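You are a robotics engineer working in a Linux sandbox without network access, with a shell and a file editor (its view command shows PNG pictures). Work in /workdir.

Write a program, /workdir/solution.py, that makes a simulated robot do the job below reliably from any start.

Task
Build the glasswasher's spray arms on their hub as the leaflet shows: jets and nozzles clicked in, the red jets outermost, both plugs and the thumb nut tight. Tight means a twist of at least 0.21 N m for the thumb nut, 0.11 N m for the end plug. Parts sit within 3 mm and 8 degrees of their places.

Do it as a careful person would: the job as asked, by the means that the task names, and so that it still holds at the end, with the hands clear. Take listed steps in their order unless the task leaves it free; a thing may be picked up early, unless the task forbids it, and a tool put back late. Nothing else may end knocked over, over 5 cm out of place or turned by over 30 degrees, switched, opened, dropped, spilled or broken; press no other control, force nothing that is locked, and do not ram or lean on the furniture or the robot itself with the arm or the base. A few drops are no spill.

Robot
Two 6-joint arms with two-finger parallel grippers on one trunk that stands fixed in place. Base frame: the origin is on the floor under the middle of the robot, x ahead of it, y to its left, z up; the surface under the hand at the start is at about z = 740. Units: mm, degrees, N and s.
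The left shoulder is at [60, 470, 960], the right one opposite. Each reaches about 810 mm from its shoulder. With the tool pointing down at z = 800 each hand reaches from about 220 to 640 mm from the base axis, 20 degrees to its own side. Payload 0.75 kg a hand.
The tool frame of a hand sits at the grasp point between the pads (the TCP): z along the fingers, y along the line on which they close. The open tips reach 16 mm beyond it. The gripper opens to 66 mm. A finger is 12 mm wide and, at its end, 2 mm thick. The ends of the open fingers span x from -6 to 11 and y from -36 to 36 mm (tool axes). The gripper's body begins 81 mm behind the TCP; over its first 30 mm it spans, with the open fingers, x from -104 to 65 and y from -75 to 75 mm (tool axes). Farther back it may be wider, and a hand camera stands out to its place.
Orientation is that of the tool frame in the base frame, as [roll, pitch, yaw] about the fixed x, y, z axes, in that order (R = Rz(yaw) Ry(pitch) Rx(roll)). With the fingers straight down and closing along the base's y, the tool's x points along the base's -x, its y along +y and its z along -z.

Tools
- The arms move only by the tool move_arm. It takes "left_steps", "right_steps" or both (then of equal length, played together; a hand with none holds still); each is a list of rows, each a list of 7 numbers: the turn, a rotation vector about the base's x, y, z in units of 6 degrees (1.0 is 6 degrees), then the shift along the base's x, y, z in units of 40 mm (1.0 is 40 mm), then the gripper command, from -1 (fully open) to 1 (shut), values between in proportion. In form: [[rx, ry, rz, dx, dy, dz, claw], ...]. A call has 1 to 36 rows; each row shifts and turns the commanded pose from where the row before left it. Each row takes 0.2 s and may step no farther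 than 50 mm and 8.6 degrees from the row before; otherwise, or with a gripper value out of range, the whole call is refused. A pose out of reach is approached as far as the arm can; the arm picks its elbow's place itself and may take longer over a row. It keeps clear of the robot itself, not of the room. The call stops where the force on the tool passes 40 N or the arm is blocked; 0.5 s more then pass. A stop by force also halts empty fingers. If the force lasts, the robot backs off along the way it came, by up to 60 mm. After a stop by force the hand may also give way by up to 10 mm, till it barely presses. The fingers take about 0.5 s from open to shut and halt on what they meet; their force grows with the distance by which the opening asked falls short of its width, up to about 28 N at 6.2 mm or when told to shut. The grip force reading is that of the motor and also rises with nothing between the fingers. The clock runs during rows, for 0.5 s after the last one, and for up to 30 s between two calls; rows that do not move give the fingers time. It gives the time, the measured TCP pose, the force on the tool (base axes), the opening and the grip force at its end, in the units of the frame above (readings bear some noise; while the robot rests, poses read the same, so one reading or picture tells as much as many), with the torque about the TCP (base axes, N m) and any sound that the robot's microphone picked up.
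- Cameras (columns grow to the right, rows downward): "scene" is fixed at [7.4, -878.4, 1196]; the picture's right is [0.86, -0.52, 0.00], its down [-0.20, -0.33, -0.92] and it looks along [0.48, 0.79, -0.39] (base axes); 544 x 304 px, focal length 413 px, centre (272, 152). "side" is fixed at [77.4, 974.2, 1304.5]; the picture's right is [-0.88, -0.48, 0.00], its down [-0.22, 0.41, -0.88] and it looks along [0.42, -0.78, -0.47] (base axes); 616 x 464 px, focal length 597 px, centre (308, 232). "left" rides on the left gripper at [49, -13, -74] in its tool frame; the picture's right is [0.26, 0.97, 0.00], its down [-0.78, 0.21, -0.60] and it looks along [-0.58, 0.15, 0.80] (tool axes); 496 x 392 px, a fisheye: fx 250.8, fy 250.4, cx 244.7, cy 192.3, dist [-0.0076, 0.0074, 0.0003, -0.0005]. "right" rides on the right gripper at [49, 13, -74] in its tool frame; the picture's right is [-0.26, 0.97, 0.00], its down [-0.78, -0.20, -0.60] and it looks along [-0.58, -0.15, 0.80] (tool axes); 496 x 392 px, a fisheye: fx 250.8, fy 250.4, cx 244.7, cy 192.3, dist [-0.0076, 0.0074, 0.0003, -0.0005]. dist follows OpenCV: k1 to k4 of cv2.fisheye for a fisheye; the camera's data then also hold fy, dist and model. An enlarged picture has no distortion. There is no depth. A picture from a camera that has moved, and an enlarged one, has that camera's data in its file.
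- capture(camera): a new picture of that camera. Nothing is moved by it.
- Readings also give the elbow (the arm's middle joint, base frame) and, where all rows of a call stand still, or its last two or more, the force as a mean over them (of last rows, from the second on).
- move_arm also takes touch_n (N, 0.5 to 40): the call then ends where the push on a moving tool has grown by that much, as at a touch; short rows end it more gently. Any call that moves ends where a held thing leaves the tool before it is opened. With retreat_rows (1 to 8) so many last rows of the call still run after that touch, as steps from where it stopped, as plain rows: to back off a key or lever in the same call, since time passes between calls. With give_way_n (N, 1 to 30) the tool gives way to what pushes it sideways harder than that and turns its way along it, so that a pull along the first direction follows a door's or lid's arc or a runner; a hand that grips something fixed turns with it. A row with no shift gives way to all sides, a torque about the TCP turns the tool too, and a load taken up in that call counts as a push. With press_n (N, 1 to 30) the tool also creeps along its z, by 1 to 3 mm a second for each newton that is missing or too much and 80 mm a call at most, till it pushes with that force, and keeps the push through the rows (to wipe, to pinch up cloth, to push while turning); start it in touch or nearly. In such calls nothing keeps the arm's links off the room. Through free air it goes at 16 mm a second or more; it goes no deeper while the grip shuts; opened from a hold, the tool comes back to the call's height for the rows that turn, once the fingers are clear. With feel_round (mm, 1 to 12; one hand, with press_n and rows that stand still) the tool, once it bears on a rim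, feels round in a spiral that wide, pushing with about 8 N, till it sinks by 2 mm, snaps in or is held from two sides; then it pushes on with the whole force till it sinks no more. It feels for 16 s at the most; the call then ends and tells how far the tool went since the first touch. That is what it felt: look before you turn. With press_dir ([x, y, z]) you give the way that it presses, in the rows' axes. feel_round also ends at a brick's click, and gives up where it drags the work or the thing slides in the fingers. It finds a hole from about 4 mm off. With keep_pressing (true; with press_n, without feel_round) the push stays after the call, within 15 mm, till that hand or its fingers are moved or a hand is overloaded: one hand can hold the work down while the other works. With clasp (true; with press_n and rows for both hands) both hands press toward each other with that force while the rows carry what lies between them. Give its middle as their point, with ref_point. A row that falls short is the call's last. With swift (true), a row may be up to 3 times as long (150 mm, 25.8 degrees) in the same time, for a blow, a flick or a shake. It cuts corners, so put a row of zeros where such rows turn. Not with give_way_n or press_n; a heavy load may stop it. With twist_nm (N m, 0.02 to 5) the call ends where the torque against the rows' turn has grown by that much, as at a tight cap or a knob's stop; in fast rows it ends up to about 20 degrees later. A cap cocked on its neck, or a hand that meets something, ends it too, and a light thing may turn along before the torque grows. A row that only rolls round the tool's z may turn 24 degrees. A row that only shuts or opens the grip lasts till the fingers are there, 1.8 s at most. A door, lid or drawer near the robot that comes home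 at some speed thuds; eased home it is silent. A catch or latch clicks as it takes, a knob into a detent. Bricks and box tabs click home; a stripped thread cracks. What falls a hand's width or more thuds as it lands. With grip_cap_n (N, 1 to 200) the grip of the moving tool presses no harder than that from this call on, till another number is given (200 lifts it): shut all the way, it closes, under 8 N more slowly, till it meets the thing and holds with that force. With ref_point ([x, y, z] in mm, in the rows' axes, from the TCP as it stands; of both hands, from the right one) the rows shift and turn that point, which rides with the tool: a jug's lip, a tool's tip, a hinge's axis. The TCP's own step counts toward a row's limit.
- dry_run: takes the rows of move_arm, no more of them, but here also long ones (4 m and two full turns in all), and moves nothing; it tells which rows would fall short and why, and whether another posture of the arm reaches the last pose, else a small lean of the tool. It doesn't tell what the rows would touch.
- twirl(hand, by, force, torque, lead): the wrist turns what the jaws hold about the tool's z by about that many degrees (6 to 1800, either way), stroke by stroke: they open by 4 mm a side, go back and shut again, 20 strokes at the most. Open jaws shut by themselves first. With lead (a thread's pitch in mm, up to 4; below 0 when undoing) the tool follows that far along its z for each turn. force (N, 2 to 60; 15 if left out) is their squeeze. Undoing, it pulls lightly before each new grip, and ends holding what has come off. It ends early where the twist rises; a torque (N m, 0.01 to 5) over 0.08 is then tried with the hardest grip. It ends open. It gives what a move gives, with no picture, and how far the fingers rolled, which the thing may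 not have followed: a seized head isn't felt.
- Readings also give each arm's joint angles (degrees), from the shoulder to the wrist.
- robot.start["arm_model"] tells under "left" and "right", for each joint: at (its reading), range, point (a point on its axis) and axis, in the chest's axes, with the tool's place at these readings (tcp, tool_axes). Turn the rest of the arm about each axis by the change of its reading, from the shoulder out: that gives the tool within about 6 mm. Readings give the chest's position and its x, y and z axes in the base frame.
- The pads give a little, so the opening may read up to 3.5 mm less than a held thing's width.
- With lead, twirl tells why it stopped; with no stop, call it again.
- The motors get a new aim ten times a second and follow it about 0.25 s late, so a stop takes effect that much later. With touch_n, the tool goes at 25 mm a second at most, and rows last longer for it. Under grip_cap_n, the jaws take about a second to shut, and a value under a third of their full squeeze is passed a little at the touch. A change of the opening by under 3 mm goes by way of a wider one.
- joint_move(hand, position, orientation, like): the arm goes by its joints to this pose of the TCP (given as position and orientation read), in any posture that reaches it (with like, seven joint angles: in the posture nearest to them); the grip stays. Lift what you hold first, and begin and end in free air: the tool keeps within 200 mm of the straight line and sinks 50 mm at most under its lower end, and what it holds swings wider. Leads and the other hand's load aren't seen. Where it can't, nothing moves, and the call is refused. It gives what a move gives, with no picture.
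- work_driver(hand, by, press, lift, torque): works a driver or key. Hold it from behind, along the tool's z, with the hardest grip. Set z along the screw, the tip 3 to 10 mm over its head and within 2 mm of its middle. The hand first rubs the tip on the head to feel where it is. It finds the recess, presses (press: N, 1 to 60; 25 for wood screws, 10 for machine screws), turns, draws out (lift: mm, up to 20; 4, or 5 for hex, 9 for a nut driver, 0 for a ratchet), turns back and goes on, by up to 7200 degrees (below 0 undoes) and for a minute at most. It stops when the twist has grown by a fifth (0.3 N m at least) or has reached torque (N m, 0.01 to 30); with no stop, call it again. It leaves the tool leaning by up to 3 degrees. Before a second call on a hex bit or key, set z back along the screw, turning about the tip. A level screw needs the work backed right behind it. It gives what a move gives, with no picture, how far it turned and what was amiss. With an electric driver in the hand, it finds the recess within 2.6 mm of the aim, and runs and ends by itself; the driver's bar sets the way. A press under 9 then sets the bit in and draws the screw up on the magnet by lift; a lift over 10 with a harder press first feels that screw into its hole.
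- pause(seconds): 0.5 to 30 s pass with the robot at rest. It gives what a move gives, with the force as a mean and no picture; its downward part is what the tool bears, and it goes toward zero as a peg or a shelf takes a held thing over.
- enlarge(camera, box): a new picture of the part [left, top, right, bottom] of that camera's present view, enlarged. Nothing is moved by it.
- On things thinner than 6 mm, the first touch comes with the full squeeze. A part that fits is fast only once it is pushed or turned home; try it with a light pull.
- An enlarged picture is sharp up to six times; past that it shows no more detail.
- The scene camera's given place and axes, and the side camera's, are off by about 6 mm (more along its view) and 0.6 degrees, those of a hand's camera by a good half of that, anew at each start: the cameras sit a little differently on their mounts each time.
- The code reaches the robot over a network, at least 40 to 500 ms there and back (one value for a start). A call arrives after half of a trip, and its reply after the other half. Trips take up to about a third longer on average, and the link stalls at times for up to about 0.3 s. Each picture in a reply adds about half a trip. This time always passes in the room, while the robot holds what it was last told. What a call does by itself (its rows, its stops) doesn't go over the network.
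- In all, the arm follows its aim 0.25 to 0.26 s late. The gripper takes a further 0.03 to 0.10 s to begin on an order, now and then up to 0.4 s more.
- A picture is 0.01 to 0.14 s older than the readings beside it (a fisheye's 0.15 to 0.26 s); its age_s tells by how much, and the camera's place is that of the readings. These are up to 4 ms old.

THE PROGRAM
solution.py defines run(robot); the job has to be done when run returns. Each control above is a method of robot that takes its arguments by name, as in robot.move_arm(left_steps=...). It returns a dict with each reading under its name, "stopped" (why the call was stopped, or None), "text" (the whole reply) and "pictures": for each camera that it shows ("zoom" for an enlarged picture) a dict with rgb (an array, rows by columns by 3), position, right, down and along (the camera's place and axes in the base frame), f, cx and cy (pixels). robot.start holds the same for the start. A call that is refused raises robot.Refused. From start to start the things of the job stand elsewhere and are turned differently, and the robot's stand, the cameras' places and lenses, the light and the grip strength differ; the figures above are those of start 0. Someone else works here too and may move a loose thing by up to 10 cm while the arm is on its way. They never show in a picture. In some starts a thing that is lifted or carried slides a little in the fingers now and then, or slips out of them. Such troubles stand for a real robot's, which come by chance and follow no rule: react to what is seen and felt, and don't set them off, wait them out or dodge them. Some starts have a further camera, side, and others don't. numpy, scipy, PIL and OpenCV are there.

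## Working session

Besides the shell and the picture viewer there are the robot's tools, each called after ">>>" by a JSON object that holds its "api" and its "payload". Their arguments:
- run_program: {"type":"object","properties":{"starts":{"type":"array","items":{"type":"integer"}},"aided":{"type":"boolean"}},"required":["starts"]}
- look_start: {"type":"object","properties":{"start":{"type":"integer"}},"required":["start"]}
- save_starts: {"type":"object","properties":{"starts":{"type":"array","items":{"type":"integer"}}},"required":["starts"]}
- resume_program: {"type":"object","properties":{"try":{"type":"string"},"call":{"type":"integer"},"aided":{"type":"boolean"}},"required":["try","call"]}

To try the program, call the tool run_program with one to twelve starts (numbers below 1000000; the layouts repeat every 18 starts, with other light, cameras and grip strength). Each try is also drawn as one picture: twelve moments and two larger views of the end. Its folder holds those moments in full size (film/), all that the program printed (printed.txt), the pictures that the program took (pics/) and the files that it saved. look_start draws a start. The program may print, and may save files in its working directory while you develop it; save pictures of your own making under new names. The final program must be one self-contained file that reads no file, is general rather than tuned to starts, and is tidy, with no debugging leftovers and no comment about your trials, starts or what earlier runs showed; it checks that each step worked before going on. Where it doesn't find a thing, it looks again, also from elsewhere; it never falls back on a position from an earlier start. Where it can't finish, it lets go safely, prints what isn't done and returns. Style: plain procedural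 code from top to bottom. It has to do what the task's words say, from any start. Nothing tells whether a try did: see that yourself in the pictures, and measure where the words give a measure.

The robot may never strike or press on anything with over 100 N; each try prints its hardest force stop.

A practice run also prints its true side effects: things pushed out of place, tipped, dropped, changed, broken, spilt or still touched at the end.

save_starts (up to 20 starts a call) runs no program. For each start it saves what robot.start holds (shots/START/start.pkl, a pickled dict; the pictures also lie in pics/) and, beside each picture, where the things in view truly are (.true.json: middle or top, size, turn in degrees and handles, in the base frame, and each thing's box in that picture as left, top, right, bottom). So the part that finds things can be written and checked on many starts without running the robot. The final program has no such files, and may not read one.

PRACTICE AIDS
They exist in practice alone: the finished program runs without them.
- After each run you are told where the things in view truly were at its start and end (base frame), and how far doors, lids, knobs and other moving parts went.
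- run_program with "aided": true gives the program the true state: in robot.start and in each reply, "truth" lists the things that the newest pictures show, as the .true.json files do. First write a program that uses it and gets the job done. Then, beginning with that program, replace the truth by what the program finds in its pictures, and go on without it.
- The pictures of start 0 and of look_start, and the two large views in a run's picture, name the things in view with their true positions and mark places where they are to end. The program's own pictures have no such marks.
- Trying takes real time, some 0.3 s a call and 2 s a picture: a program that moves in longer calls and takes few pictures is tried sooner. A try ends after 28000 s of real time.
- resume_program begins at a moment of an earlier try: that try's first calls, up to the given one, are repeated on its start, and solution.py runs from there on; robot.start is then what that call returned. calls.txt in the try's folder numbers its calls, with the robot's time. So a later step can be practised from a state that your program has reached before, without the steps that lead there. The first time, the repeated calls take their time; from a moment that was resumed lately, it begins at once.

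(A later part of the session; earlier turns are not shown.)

View /workdir/dev/fin0.png

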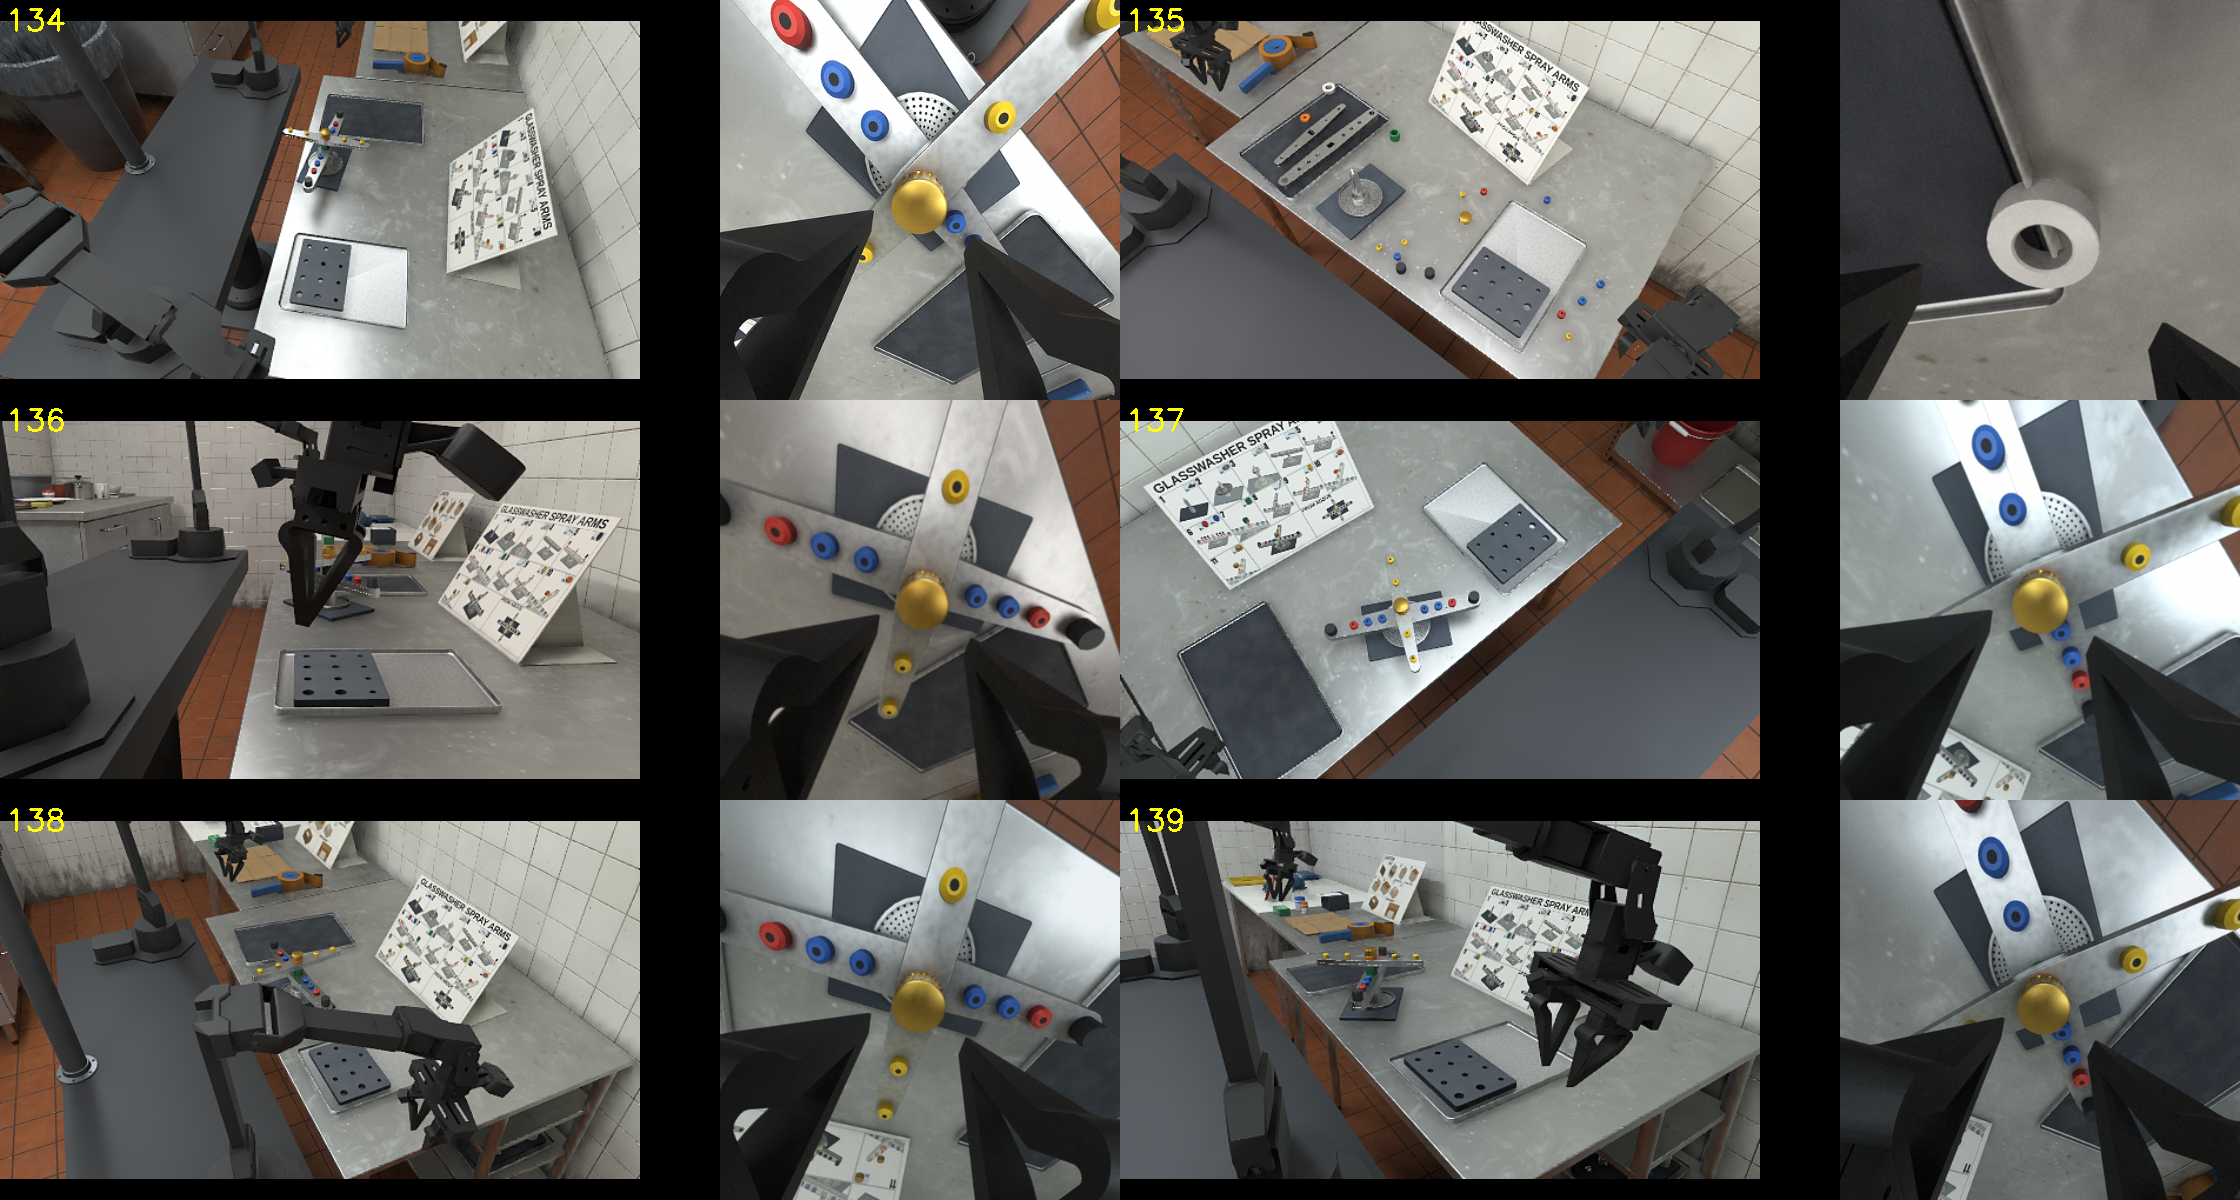

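View /workdir/dev/fin1.png

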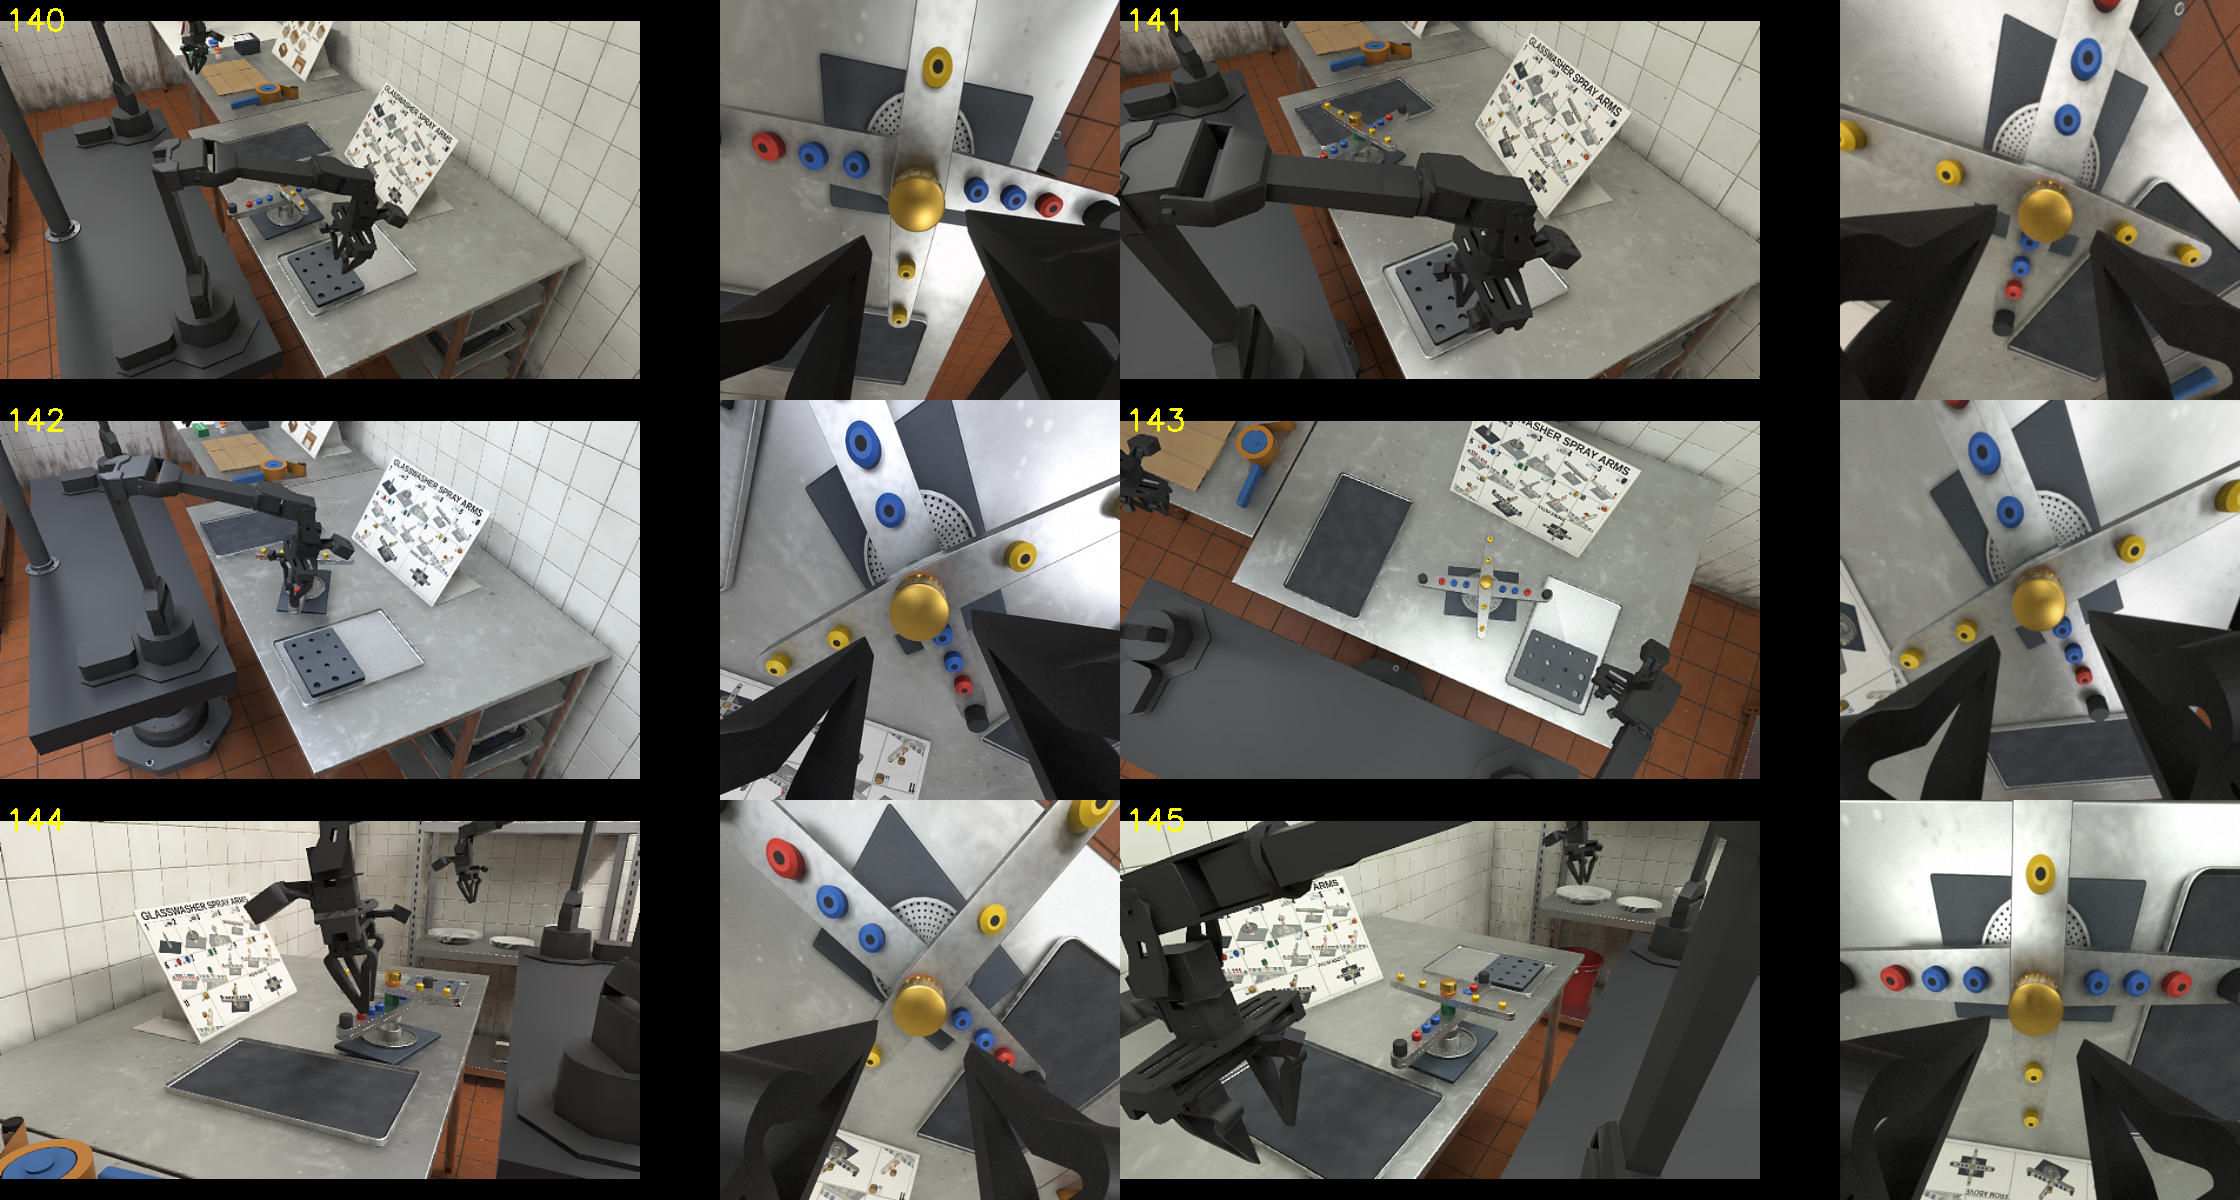

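```bash
cd /workdir && cat dev/pz.py; for s in 139 140; do echo == $s; python3 - <<E
import re
L=[l.split() for l in open('runs/043_start$s/calls.txt')]
caps=[(int(l[0]),float(l[1])) for l in L if l[3]=='capture']
g=[];
for n,t in caps:
    if g and t-g[-1][-1]<25: g[-1].append(t)
    else: g.append([t])
print([(x[0],x[-1],len(x)) for x in g])
print(len([l for l in L if l[3]=='enlarge']))
E
done; ls runs/043_start139/film; ls runs/043_start139/pics | wc -l
```

```text
# pz.py RUN first last [cols] [scale] [step]: montage of the zoom pictures of a clean run (indices from the end allowed)
import sys,glob,json,cv2,numpy as np
sys.path.insert(0,'/workdir/dev'); from v import montage
F=sorted(glob.glob(f'/workdir/runs/{sys.argv[1]}/pics/*_zoom.png'),key=lambda f:int(f.split('/')[-1].split('_')[0]))
a,b=int(sys.argv[2]),int(sys.argv[3]); F=F[a:b or None:int(sys.argv[6]) if len(sys.argv)>6 else 1]
sc=float(sys.argv[5]) if len(sys.argv)>5 else .4
I=[cv2.resize(cv2.imread(f),None,fx=sc,fy=sc,interpolation=cv2.INTER_AREA) for f in F]
cv2.imwrite('/workdir/dev/o.png',montage(I,int(sys.argv[4]) if len(sys.argv)>4 else 8,names=[f.split('/')[-1].split('_')[0] for f in F]))
print(I[0].shape,len(I))
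== 139
[(7.0, 71.0, 22), (138.5, 203.3, 22)]
222
== 140
[(6.8, 69.5, 22)]
245
00_0s.png
01_55s.png
02_123s.png
03_214s.png
04_350s.png
05_537s.png
06_745s.png
07_978s.png
08_1215s.png
09_1495s.png
10_1857s.png
11_2213s.png
540
```

View /workdir/runs/043_start139/film.png

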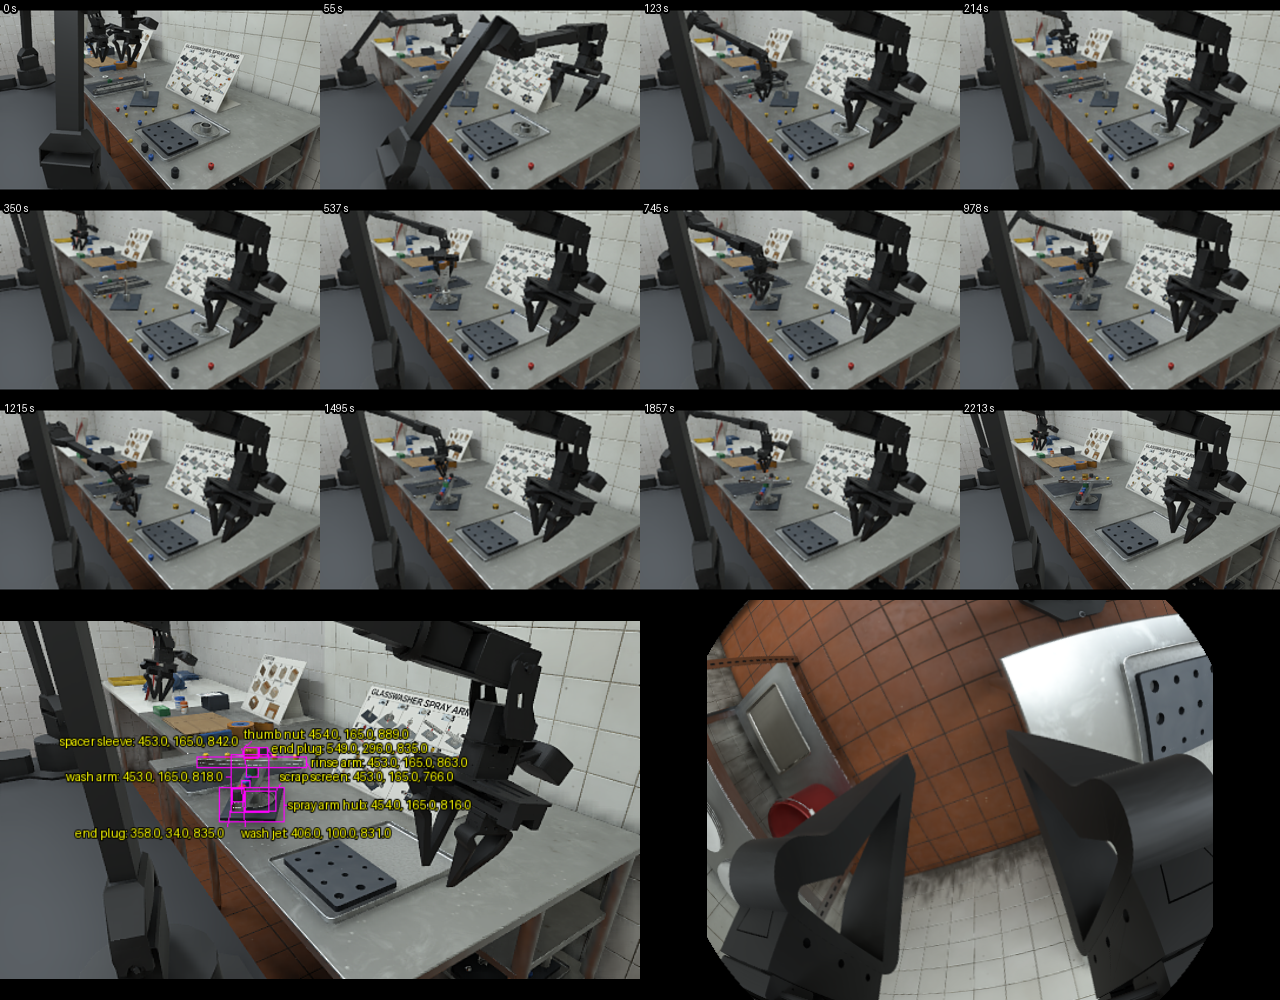

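```bash
cd /workdir && python3 dev/pz.py 043_start139 0 0 18 .2 && cp dev/o.png dev/z0.png && python3 dev/pz.py 043_start140 0 0 18 .2 && cp dev/o.png dev/z1.png; python3 -c "
import cv2
for f in ('z0','z1'): print(cv2.imread(f'dev/{f}.png').shape)"
```

```text
(99, 99, 3) 222
(99, 99, 3) 245
(1287, 1782, 3)
(1386, 1782, 3)
```

View /workdir/dev/z0.png

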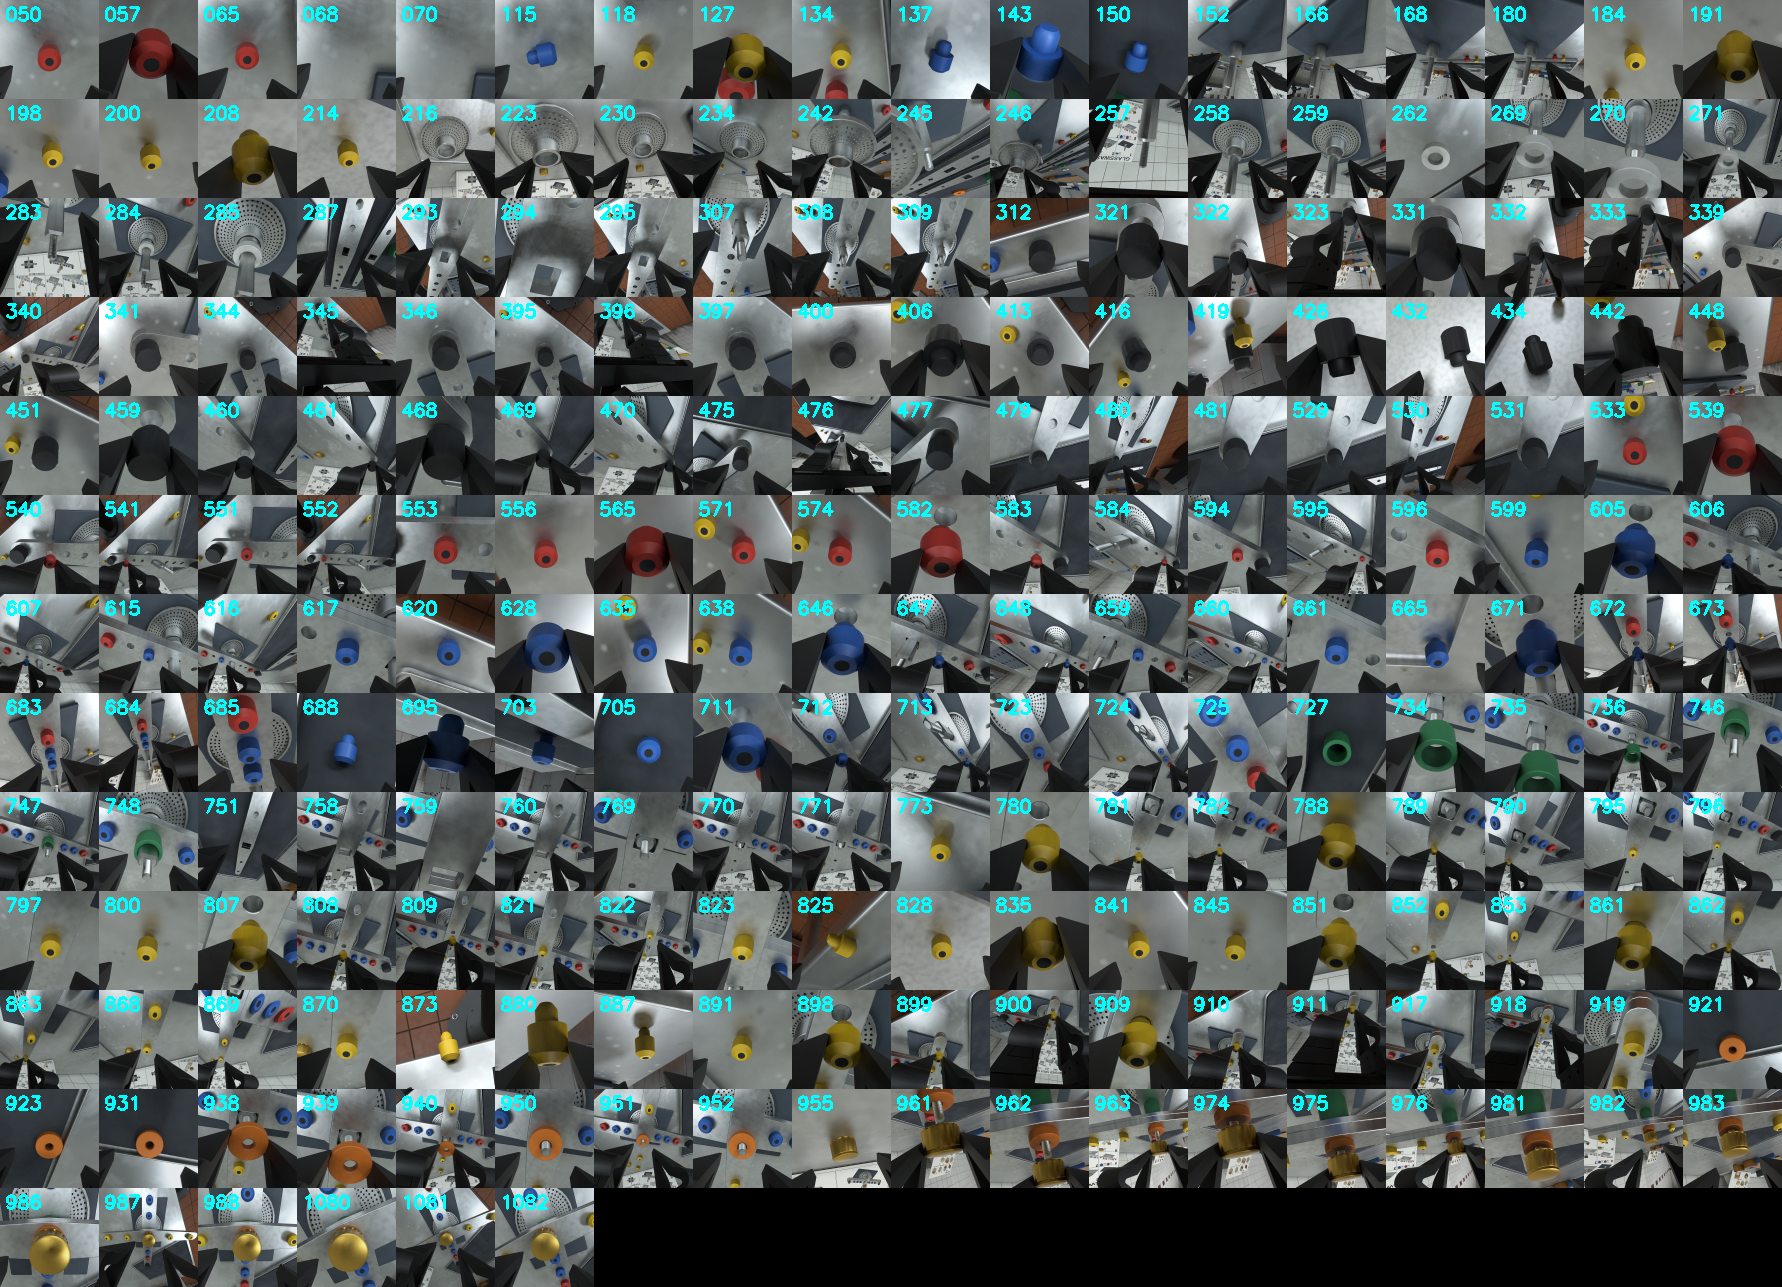

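View /workdir/dev/z1.png

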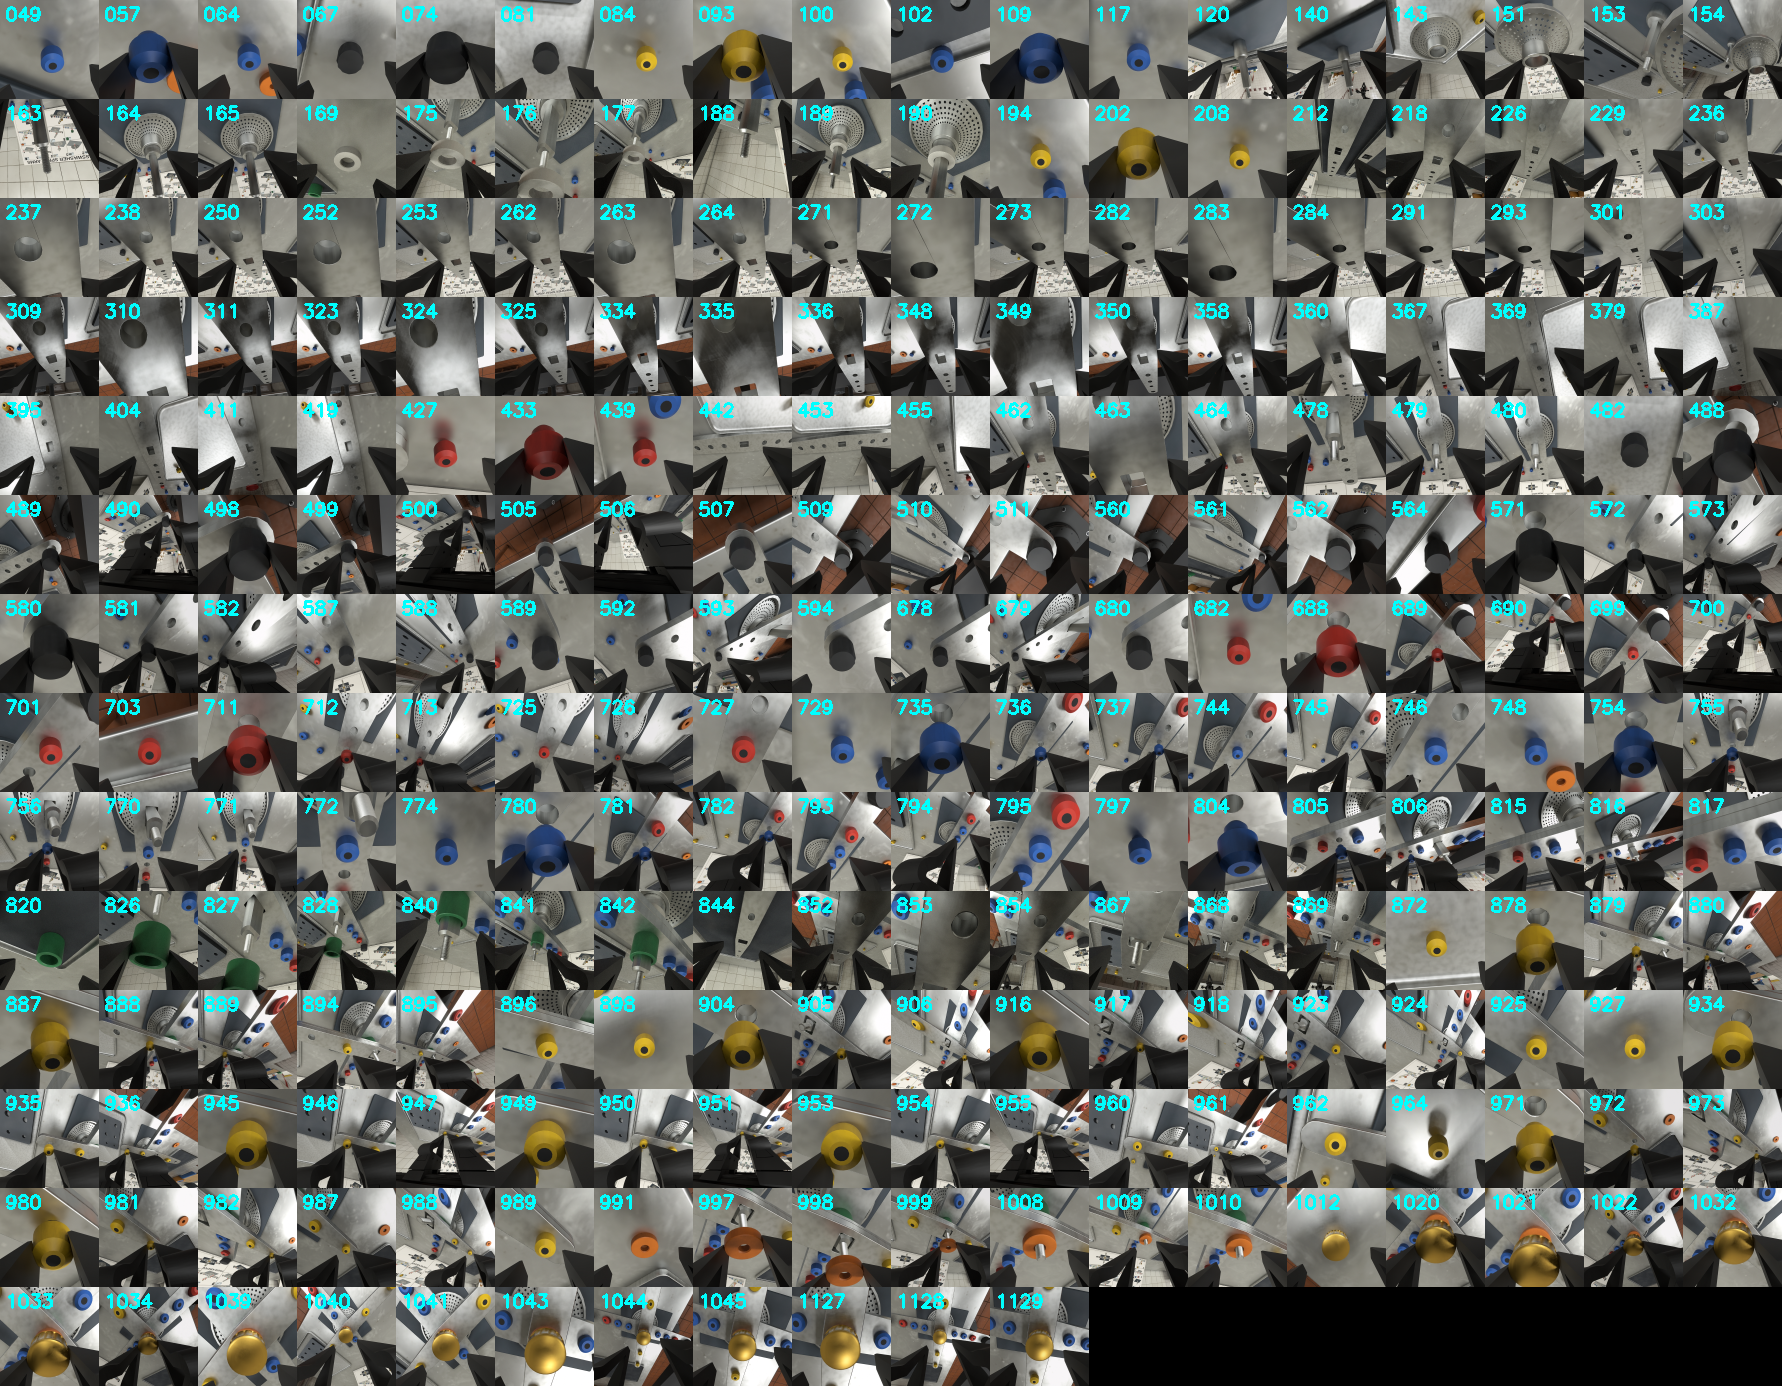

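```bash
cd /workdir && python3 dev/pz.py 043_start140 31 76 9 .4 && cp dev/o.png dev/z0.png; python3 - <<'E'
import cv2,glob,numpy as np
F=sorted(glob.glob('runs/042_start125/pics/*_zoom.png'),key=lambda f:int(f.split('/')[-1].split('_')[0]))
a=cv2.imread('runs/042_start125/film.png'); a=a[600:]
z=[cv2.resize(cv2.imread(f),(400,400)) for f in F[-5:-3]]
cv2.imwrite('dev/z1.png',np.hstack([a[:400]]+z))
E
```

```text
(198, 198, 3) 45
```

View /workdir/dev/z0.png

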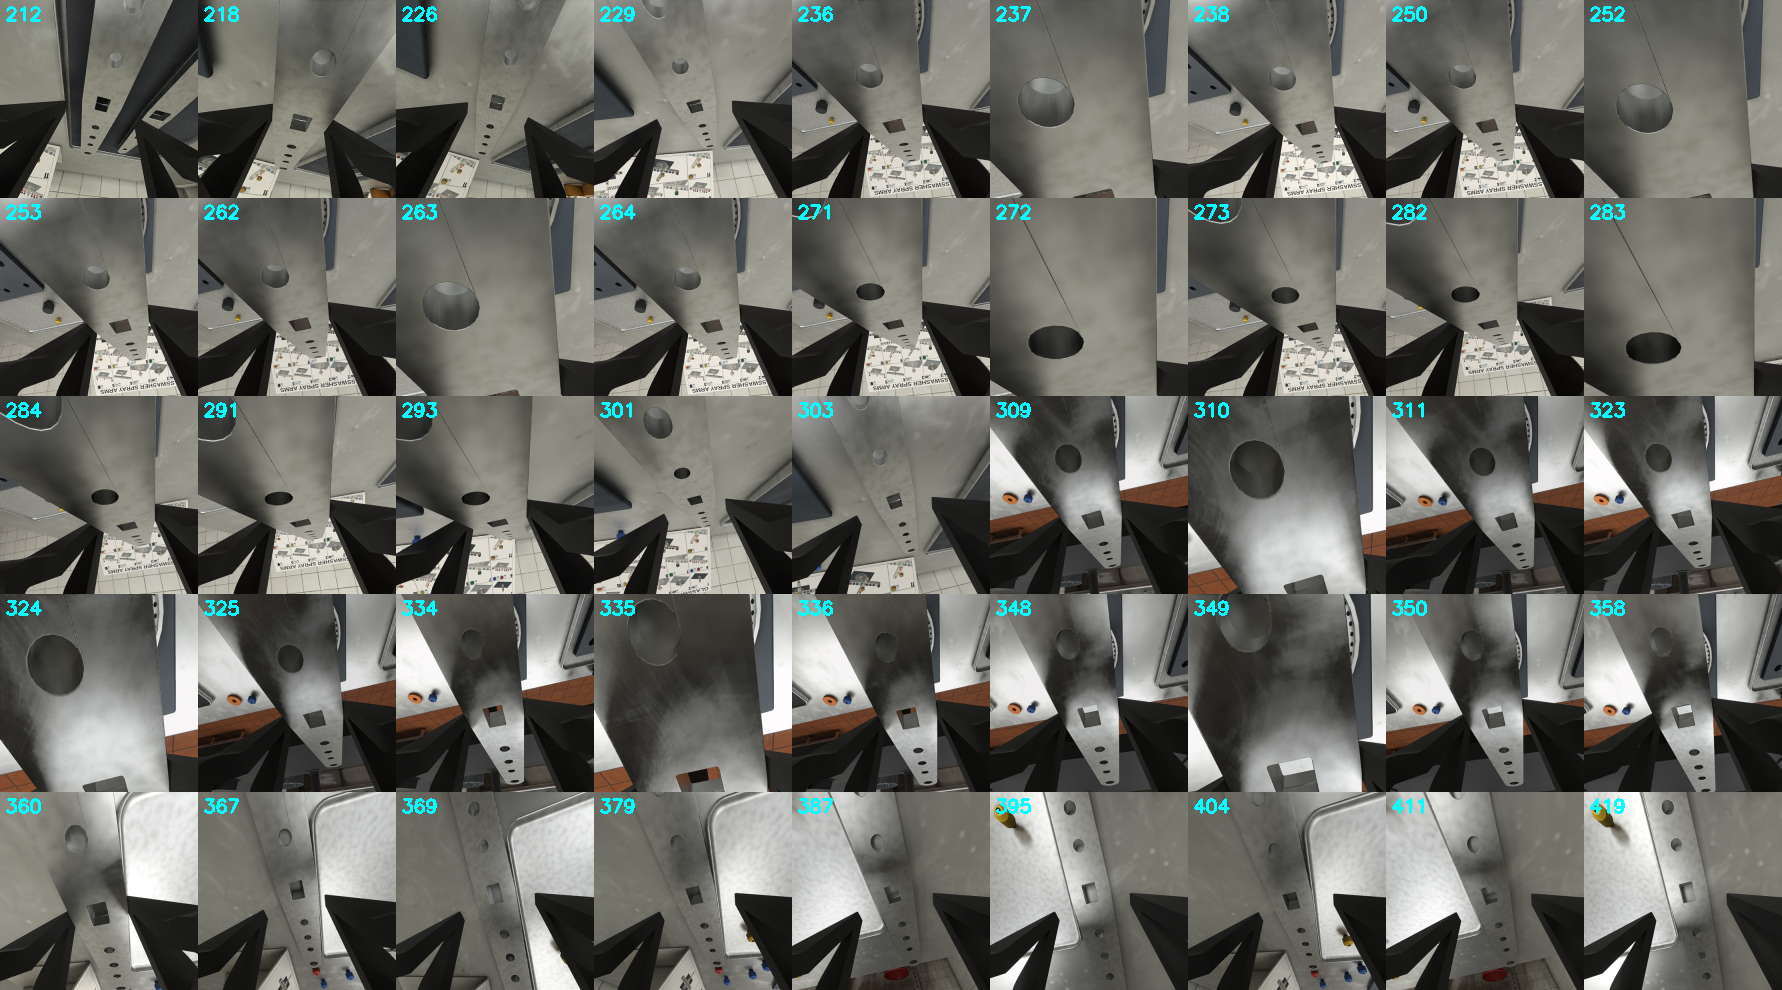

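View /workdir/dev/z1.png

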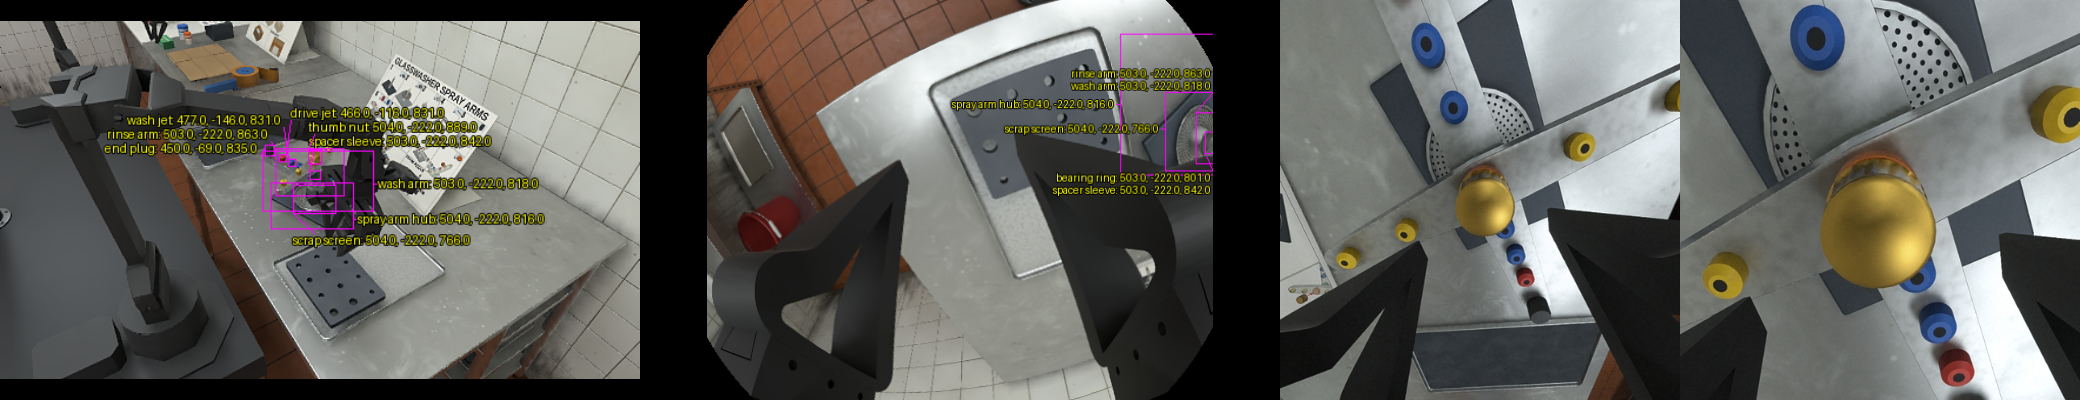

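```bash
cd /workdir && python3 - <<'E'
import cv2,glob,numpy as np
F=sorted(glob.glob('runs/042_start125/film/*.png'))
T=[]
for f in F[-4:]:
    a=cv2.imread(f); h,w=a.shape[:2]
    c=a[int(.2*h):int(.75*h),int(.33*w):int(.72*w)]
    c=cv2.resize(c,(560,int(560*c.shape[0]/c.shape[1])),interpolation=cv2.INTER_CUBIC); cv2.putText(c,f.split('/')[-1],(5,25),0,.8,(0,255,255),2); T.append(c)
cv2.imwrite('dev/z1.png',np.hstack(T))
E
grep -n -A48 "^def tighten" solution.py; grep -h -i -E "twist|tight" runs/041_start11[2-4]/log.txt | cut -c1-150 | tail -30
```

```text
2357:def tighten(step):
2358-    """Screws a plug or the nut down; True once it is tight and on its seat."""
2359-    part = world.fitted[step]
2360-    hand, stroke = plan_strokes(posed(part, part.place, np.eye(3)), obstacles(part))
2361-    if hand is None:
2362-        return False
2363-    place, axes = grip_pose(posed(part, part.place, np.eye(3)), stroke[0])
2364-    hand.opening = part.shape.width + 24
2365-    if not travel(hand, place - HOVER * axes[:, 2], axes) or not note_fit(hand, step, part):
2366-        return False
2367-    upright = posed(part, part.place - 0.3 * part.proud * UP, np.eye(3))
2368-    tight = reach_in(hand, upright, stroke[0], 6) and turn_down(hand, upright, stroke)
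2369-    set_jaws(hand, part.shape.width + 12)
2370-    back_off(hand)
2371-    part.proud, part.turned = (0.0, 0.0) if tight else (part.proud / 2, upright.turned)
2372-    hand.failures += [] if tight else [(place, axes)]
2373-    return note_fit(hand, step, part) and tight
2374-
2375-
2376-# ---------------------------------------------------------------- the job
2377-
2378-def prepare_site():
2379-    """Clears a place where the hands reach all of the work, and draws the hub there."""
2380-    for slides_left in range(4, -1, -1):
2381-        site = choose_site() if slides_left else world.hub.place
2382-        for _ in range(30):
2383-            areas = keep_out(site)
2384-            leg = min([NO_WAY] + [plan_way(part, None, areas) for part in in_the_way(areas)], key=lambda option: option.cost)
2385-            if leg.goal is None:
2386-                break
2387-            carry_out(leg)
2388-        if norm(site - world.hub.place) < 8:
2389-            return
2390-        leg = plan_hub_slide(site)
2391-        if leg.goal is not None:
2392-            carry_out(leg)
2393-
2394-
2395-def bring(step):
2396-    """Does the next leg that brings a part for the step toward its seat."""
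2397-    seat = seat_of(step)
2398-    if not loose_for(step):
2399-        note_setback(f"the {seat.kind} was not found", 3)
2400-        world.loose.append(seat_of(step))
2401-    areas = keep_out(world.hub.place)
2402-    parts = [part for part in loose_for(step) if is_at_seat(part, step)] or loose_for(step)
2403-    leg = min([NO_WAY] + [plan_way(part, seat, areas) for part in parts], key=lambda option: option.cost)
2404-    if leg.goal is None:
2405-        survey()
 577.6     twist 0.09 [-1.6 -0.6  0.6]
 579.0     twist 0.06 [-1.2  1.3  1.1]
 580.4     twist 0.05 [-1.1  2.   1.8]
 581.7     twist 0.16 [ 0.4 -0.2  1.4]
 583.1     twist 0.03 [0.  0.1 2.2]
 584.5     twist 0.08 [2.  0.  2.6]
 665.8     twist 0.24 [-3.3  0.9  0.8]
 667.2     twist 0.27 [-0.1  0.1  0.7]
1533.8     twist 0.43 [ 0.1 -2.6  2.7]
 364.0     twist 0.06 [ 5.7 -4.1 -0.9]
 365.4     twist 0.03 [ 7.2 -5.2  0.7]
 366.8     twist 0.05 [ 5.3 -3.7  0.3]
 368.2     twist 0.1 [ 6.7 -5.7  0.4]
 369.6     twist 0.03 [ 4.1 -3.8  0.6]
 371.1     twist 0.12 [ 5.5 -4.8 -1. ]
 372.5     twist 0.12 [ 3.2 -2.2  0.1]
 373.9     twist 0.04 [ 5.8 -4.2 -0.8]
 375.4     twist 0.09 [ 3.7 -3.4 -1.4]
 500.0     twist 0.52 [ 7.6 -7.1 -0.4]
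 597.9     twist 0.1 [-1.3  2.2  3.3]
 599.3     twist 0.05 [-1.5  2.1  2.5]
 600.7     twist 0.07 [-1.8  0.   0.4]
 602.1     twist 0.09 [-0.4  0.  -0.1]
 603.5     twist 0.05 [ 1.5 -1.6  0.1]
 604.9     twist 0.08 [ 1.6 -0.6 -0.2]
 606.3     twist 0.01 [-0.3 -0.3  1. ]
 607.8     twist 0.07 [-2.7  1.2  1.6]
 609.2     twist 0.04 [ 1.7 -2.2  0.7]
 708.6     twist 0.46 [-7.2  5.   3.4]
1549.3     twist 0.41 [-3.2  1.5  0.8]
```

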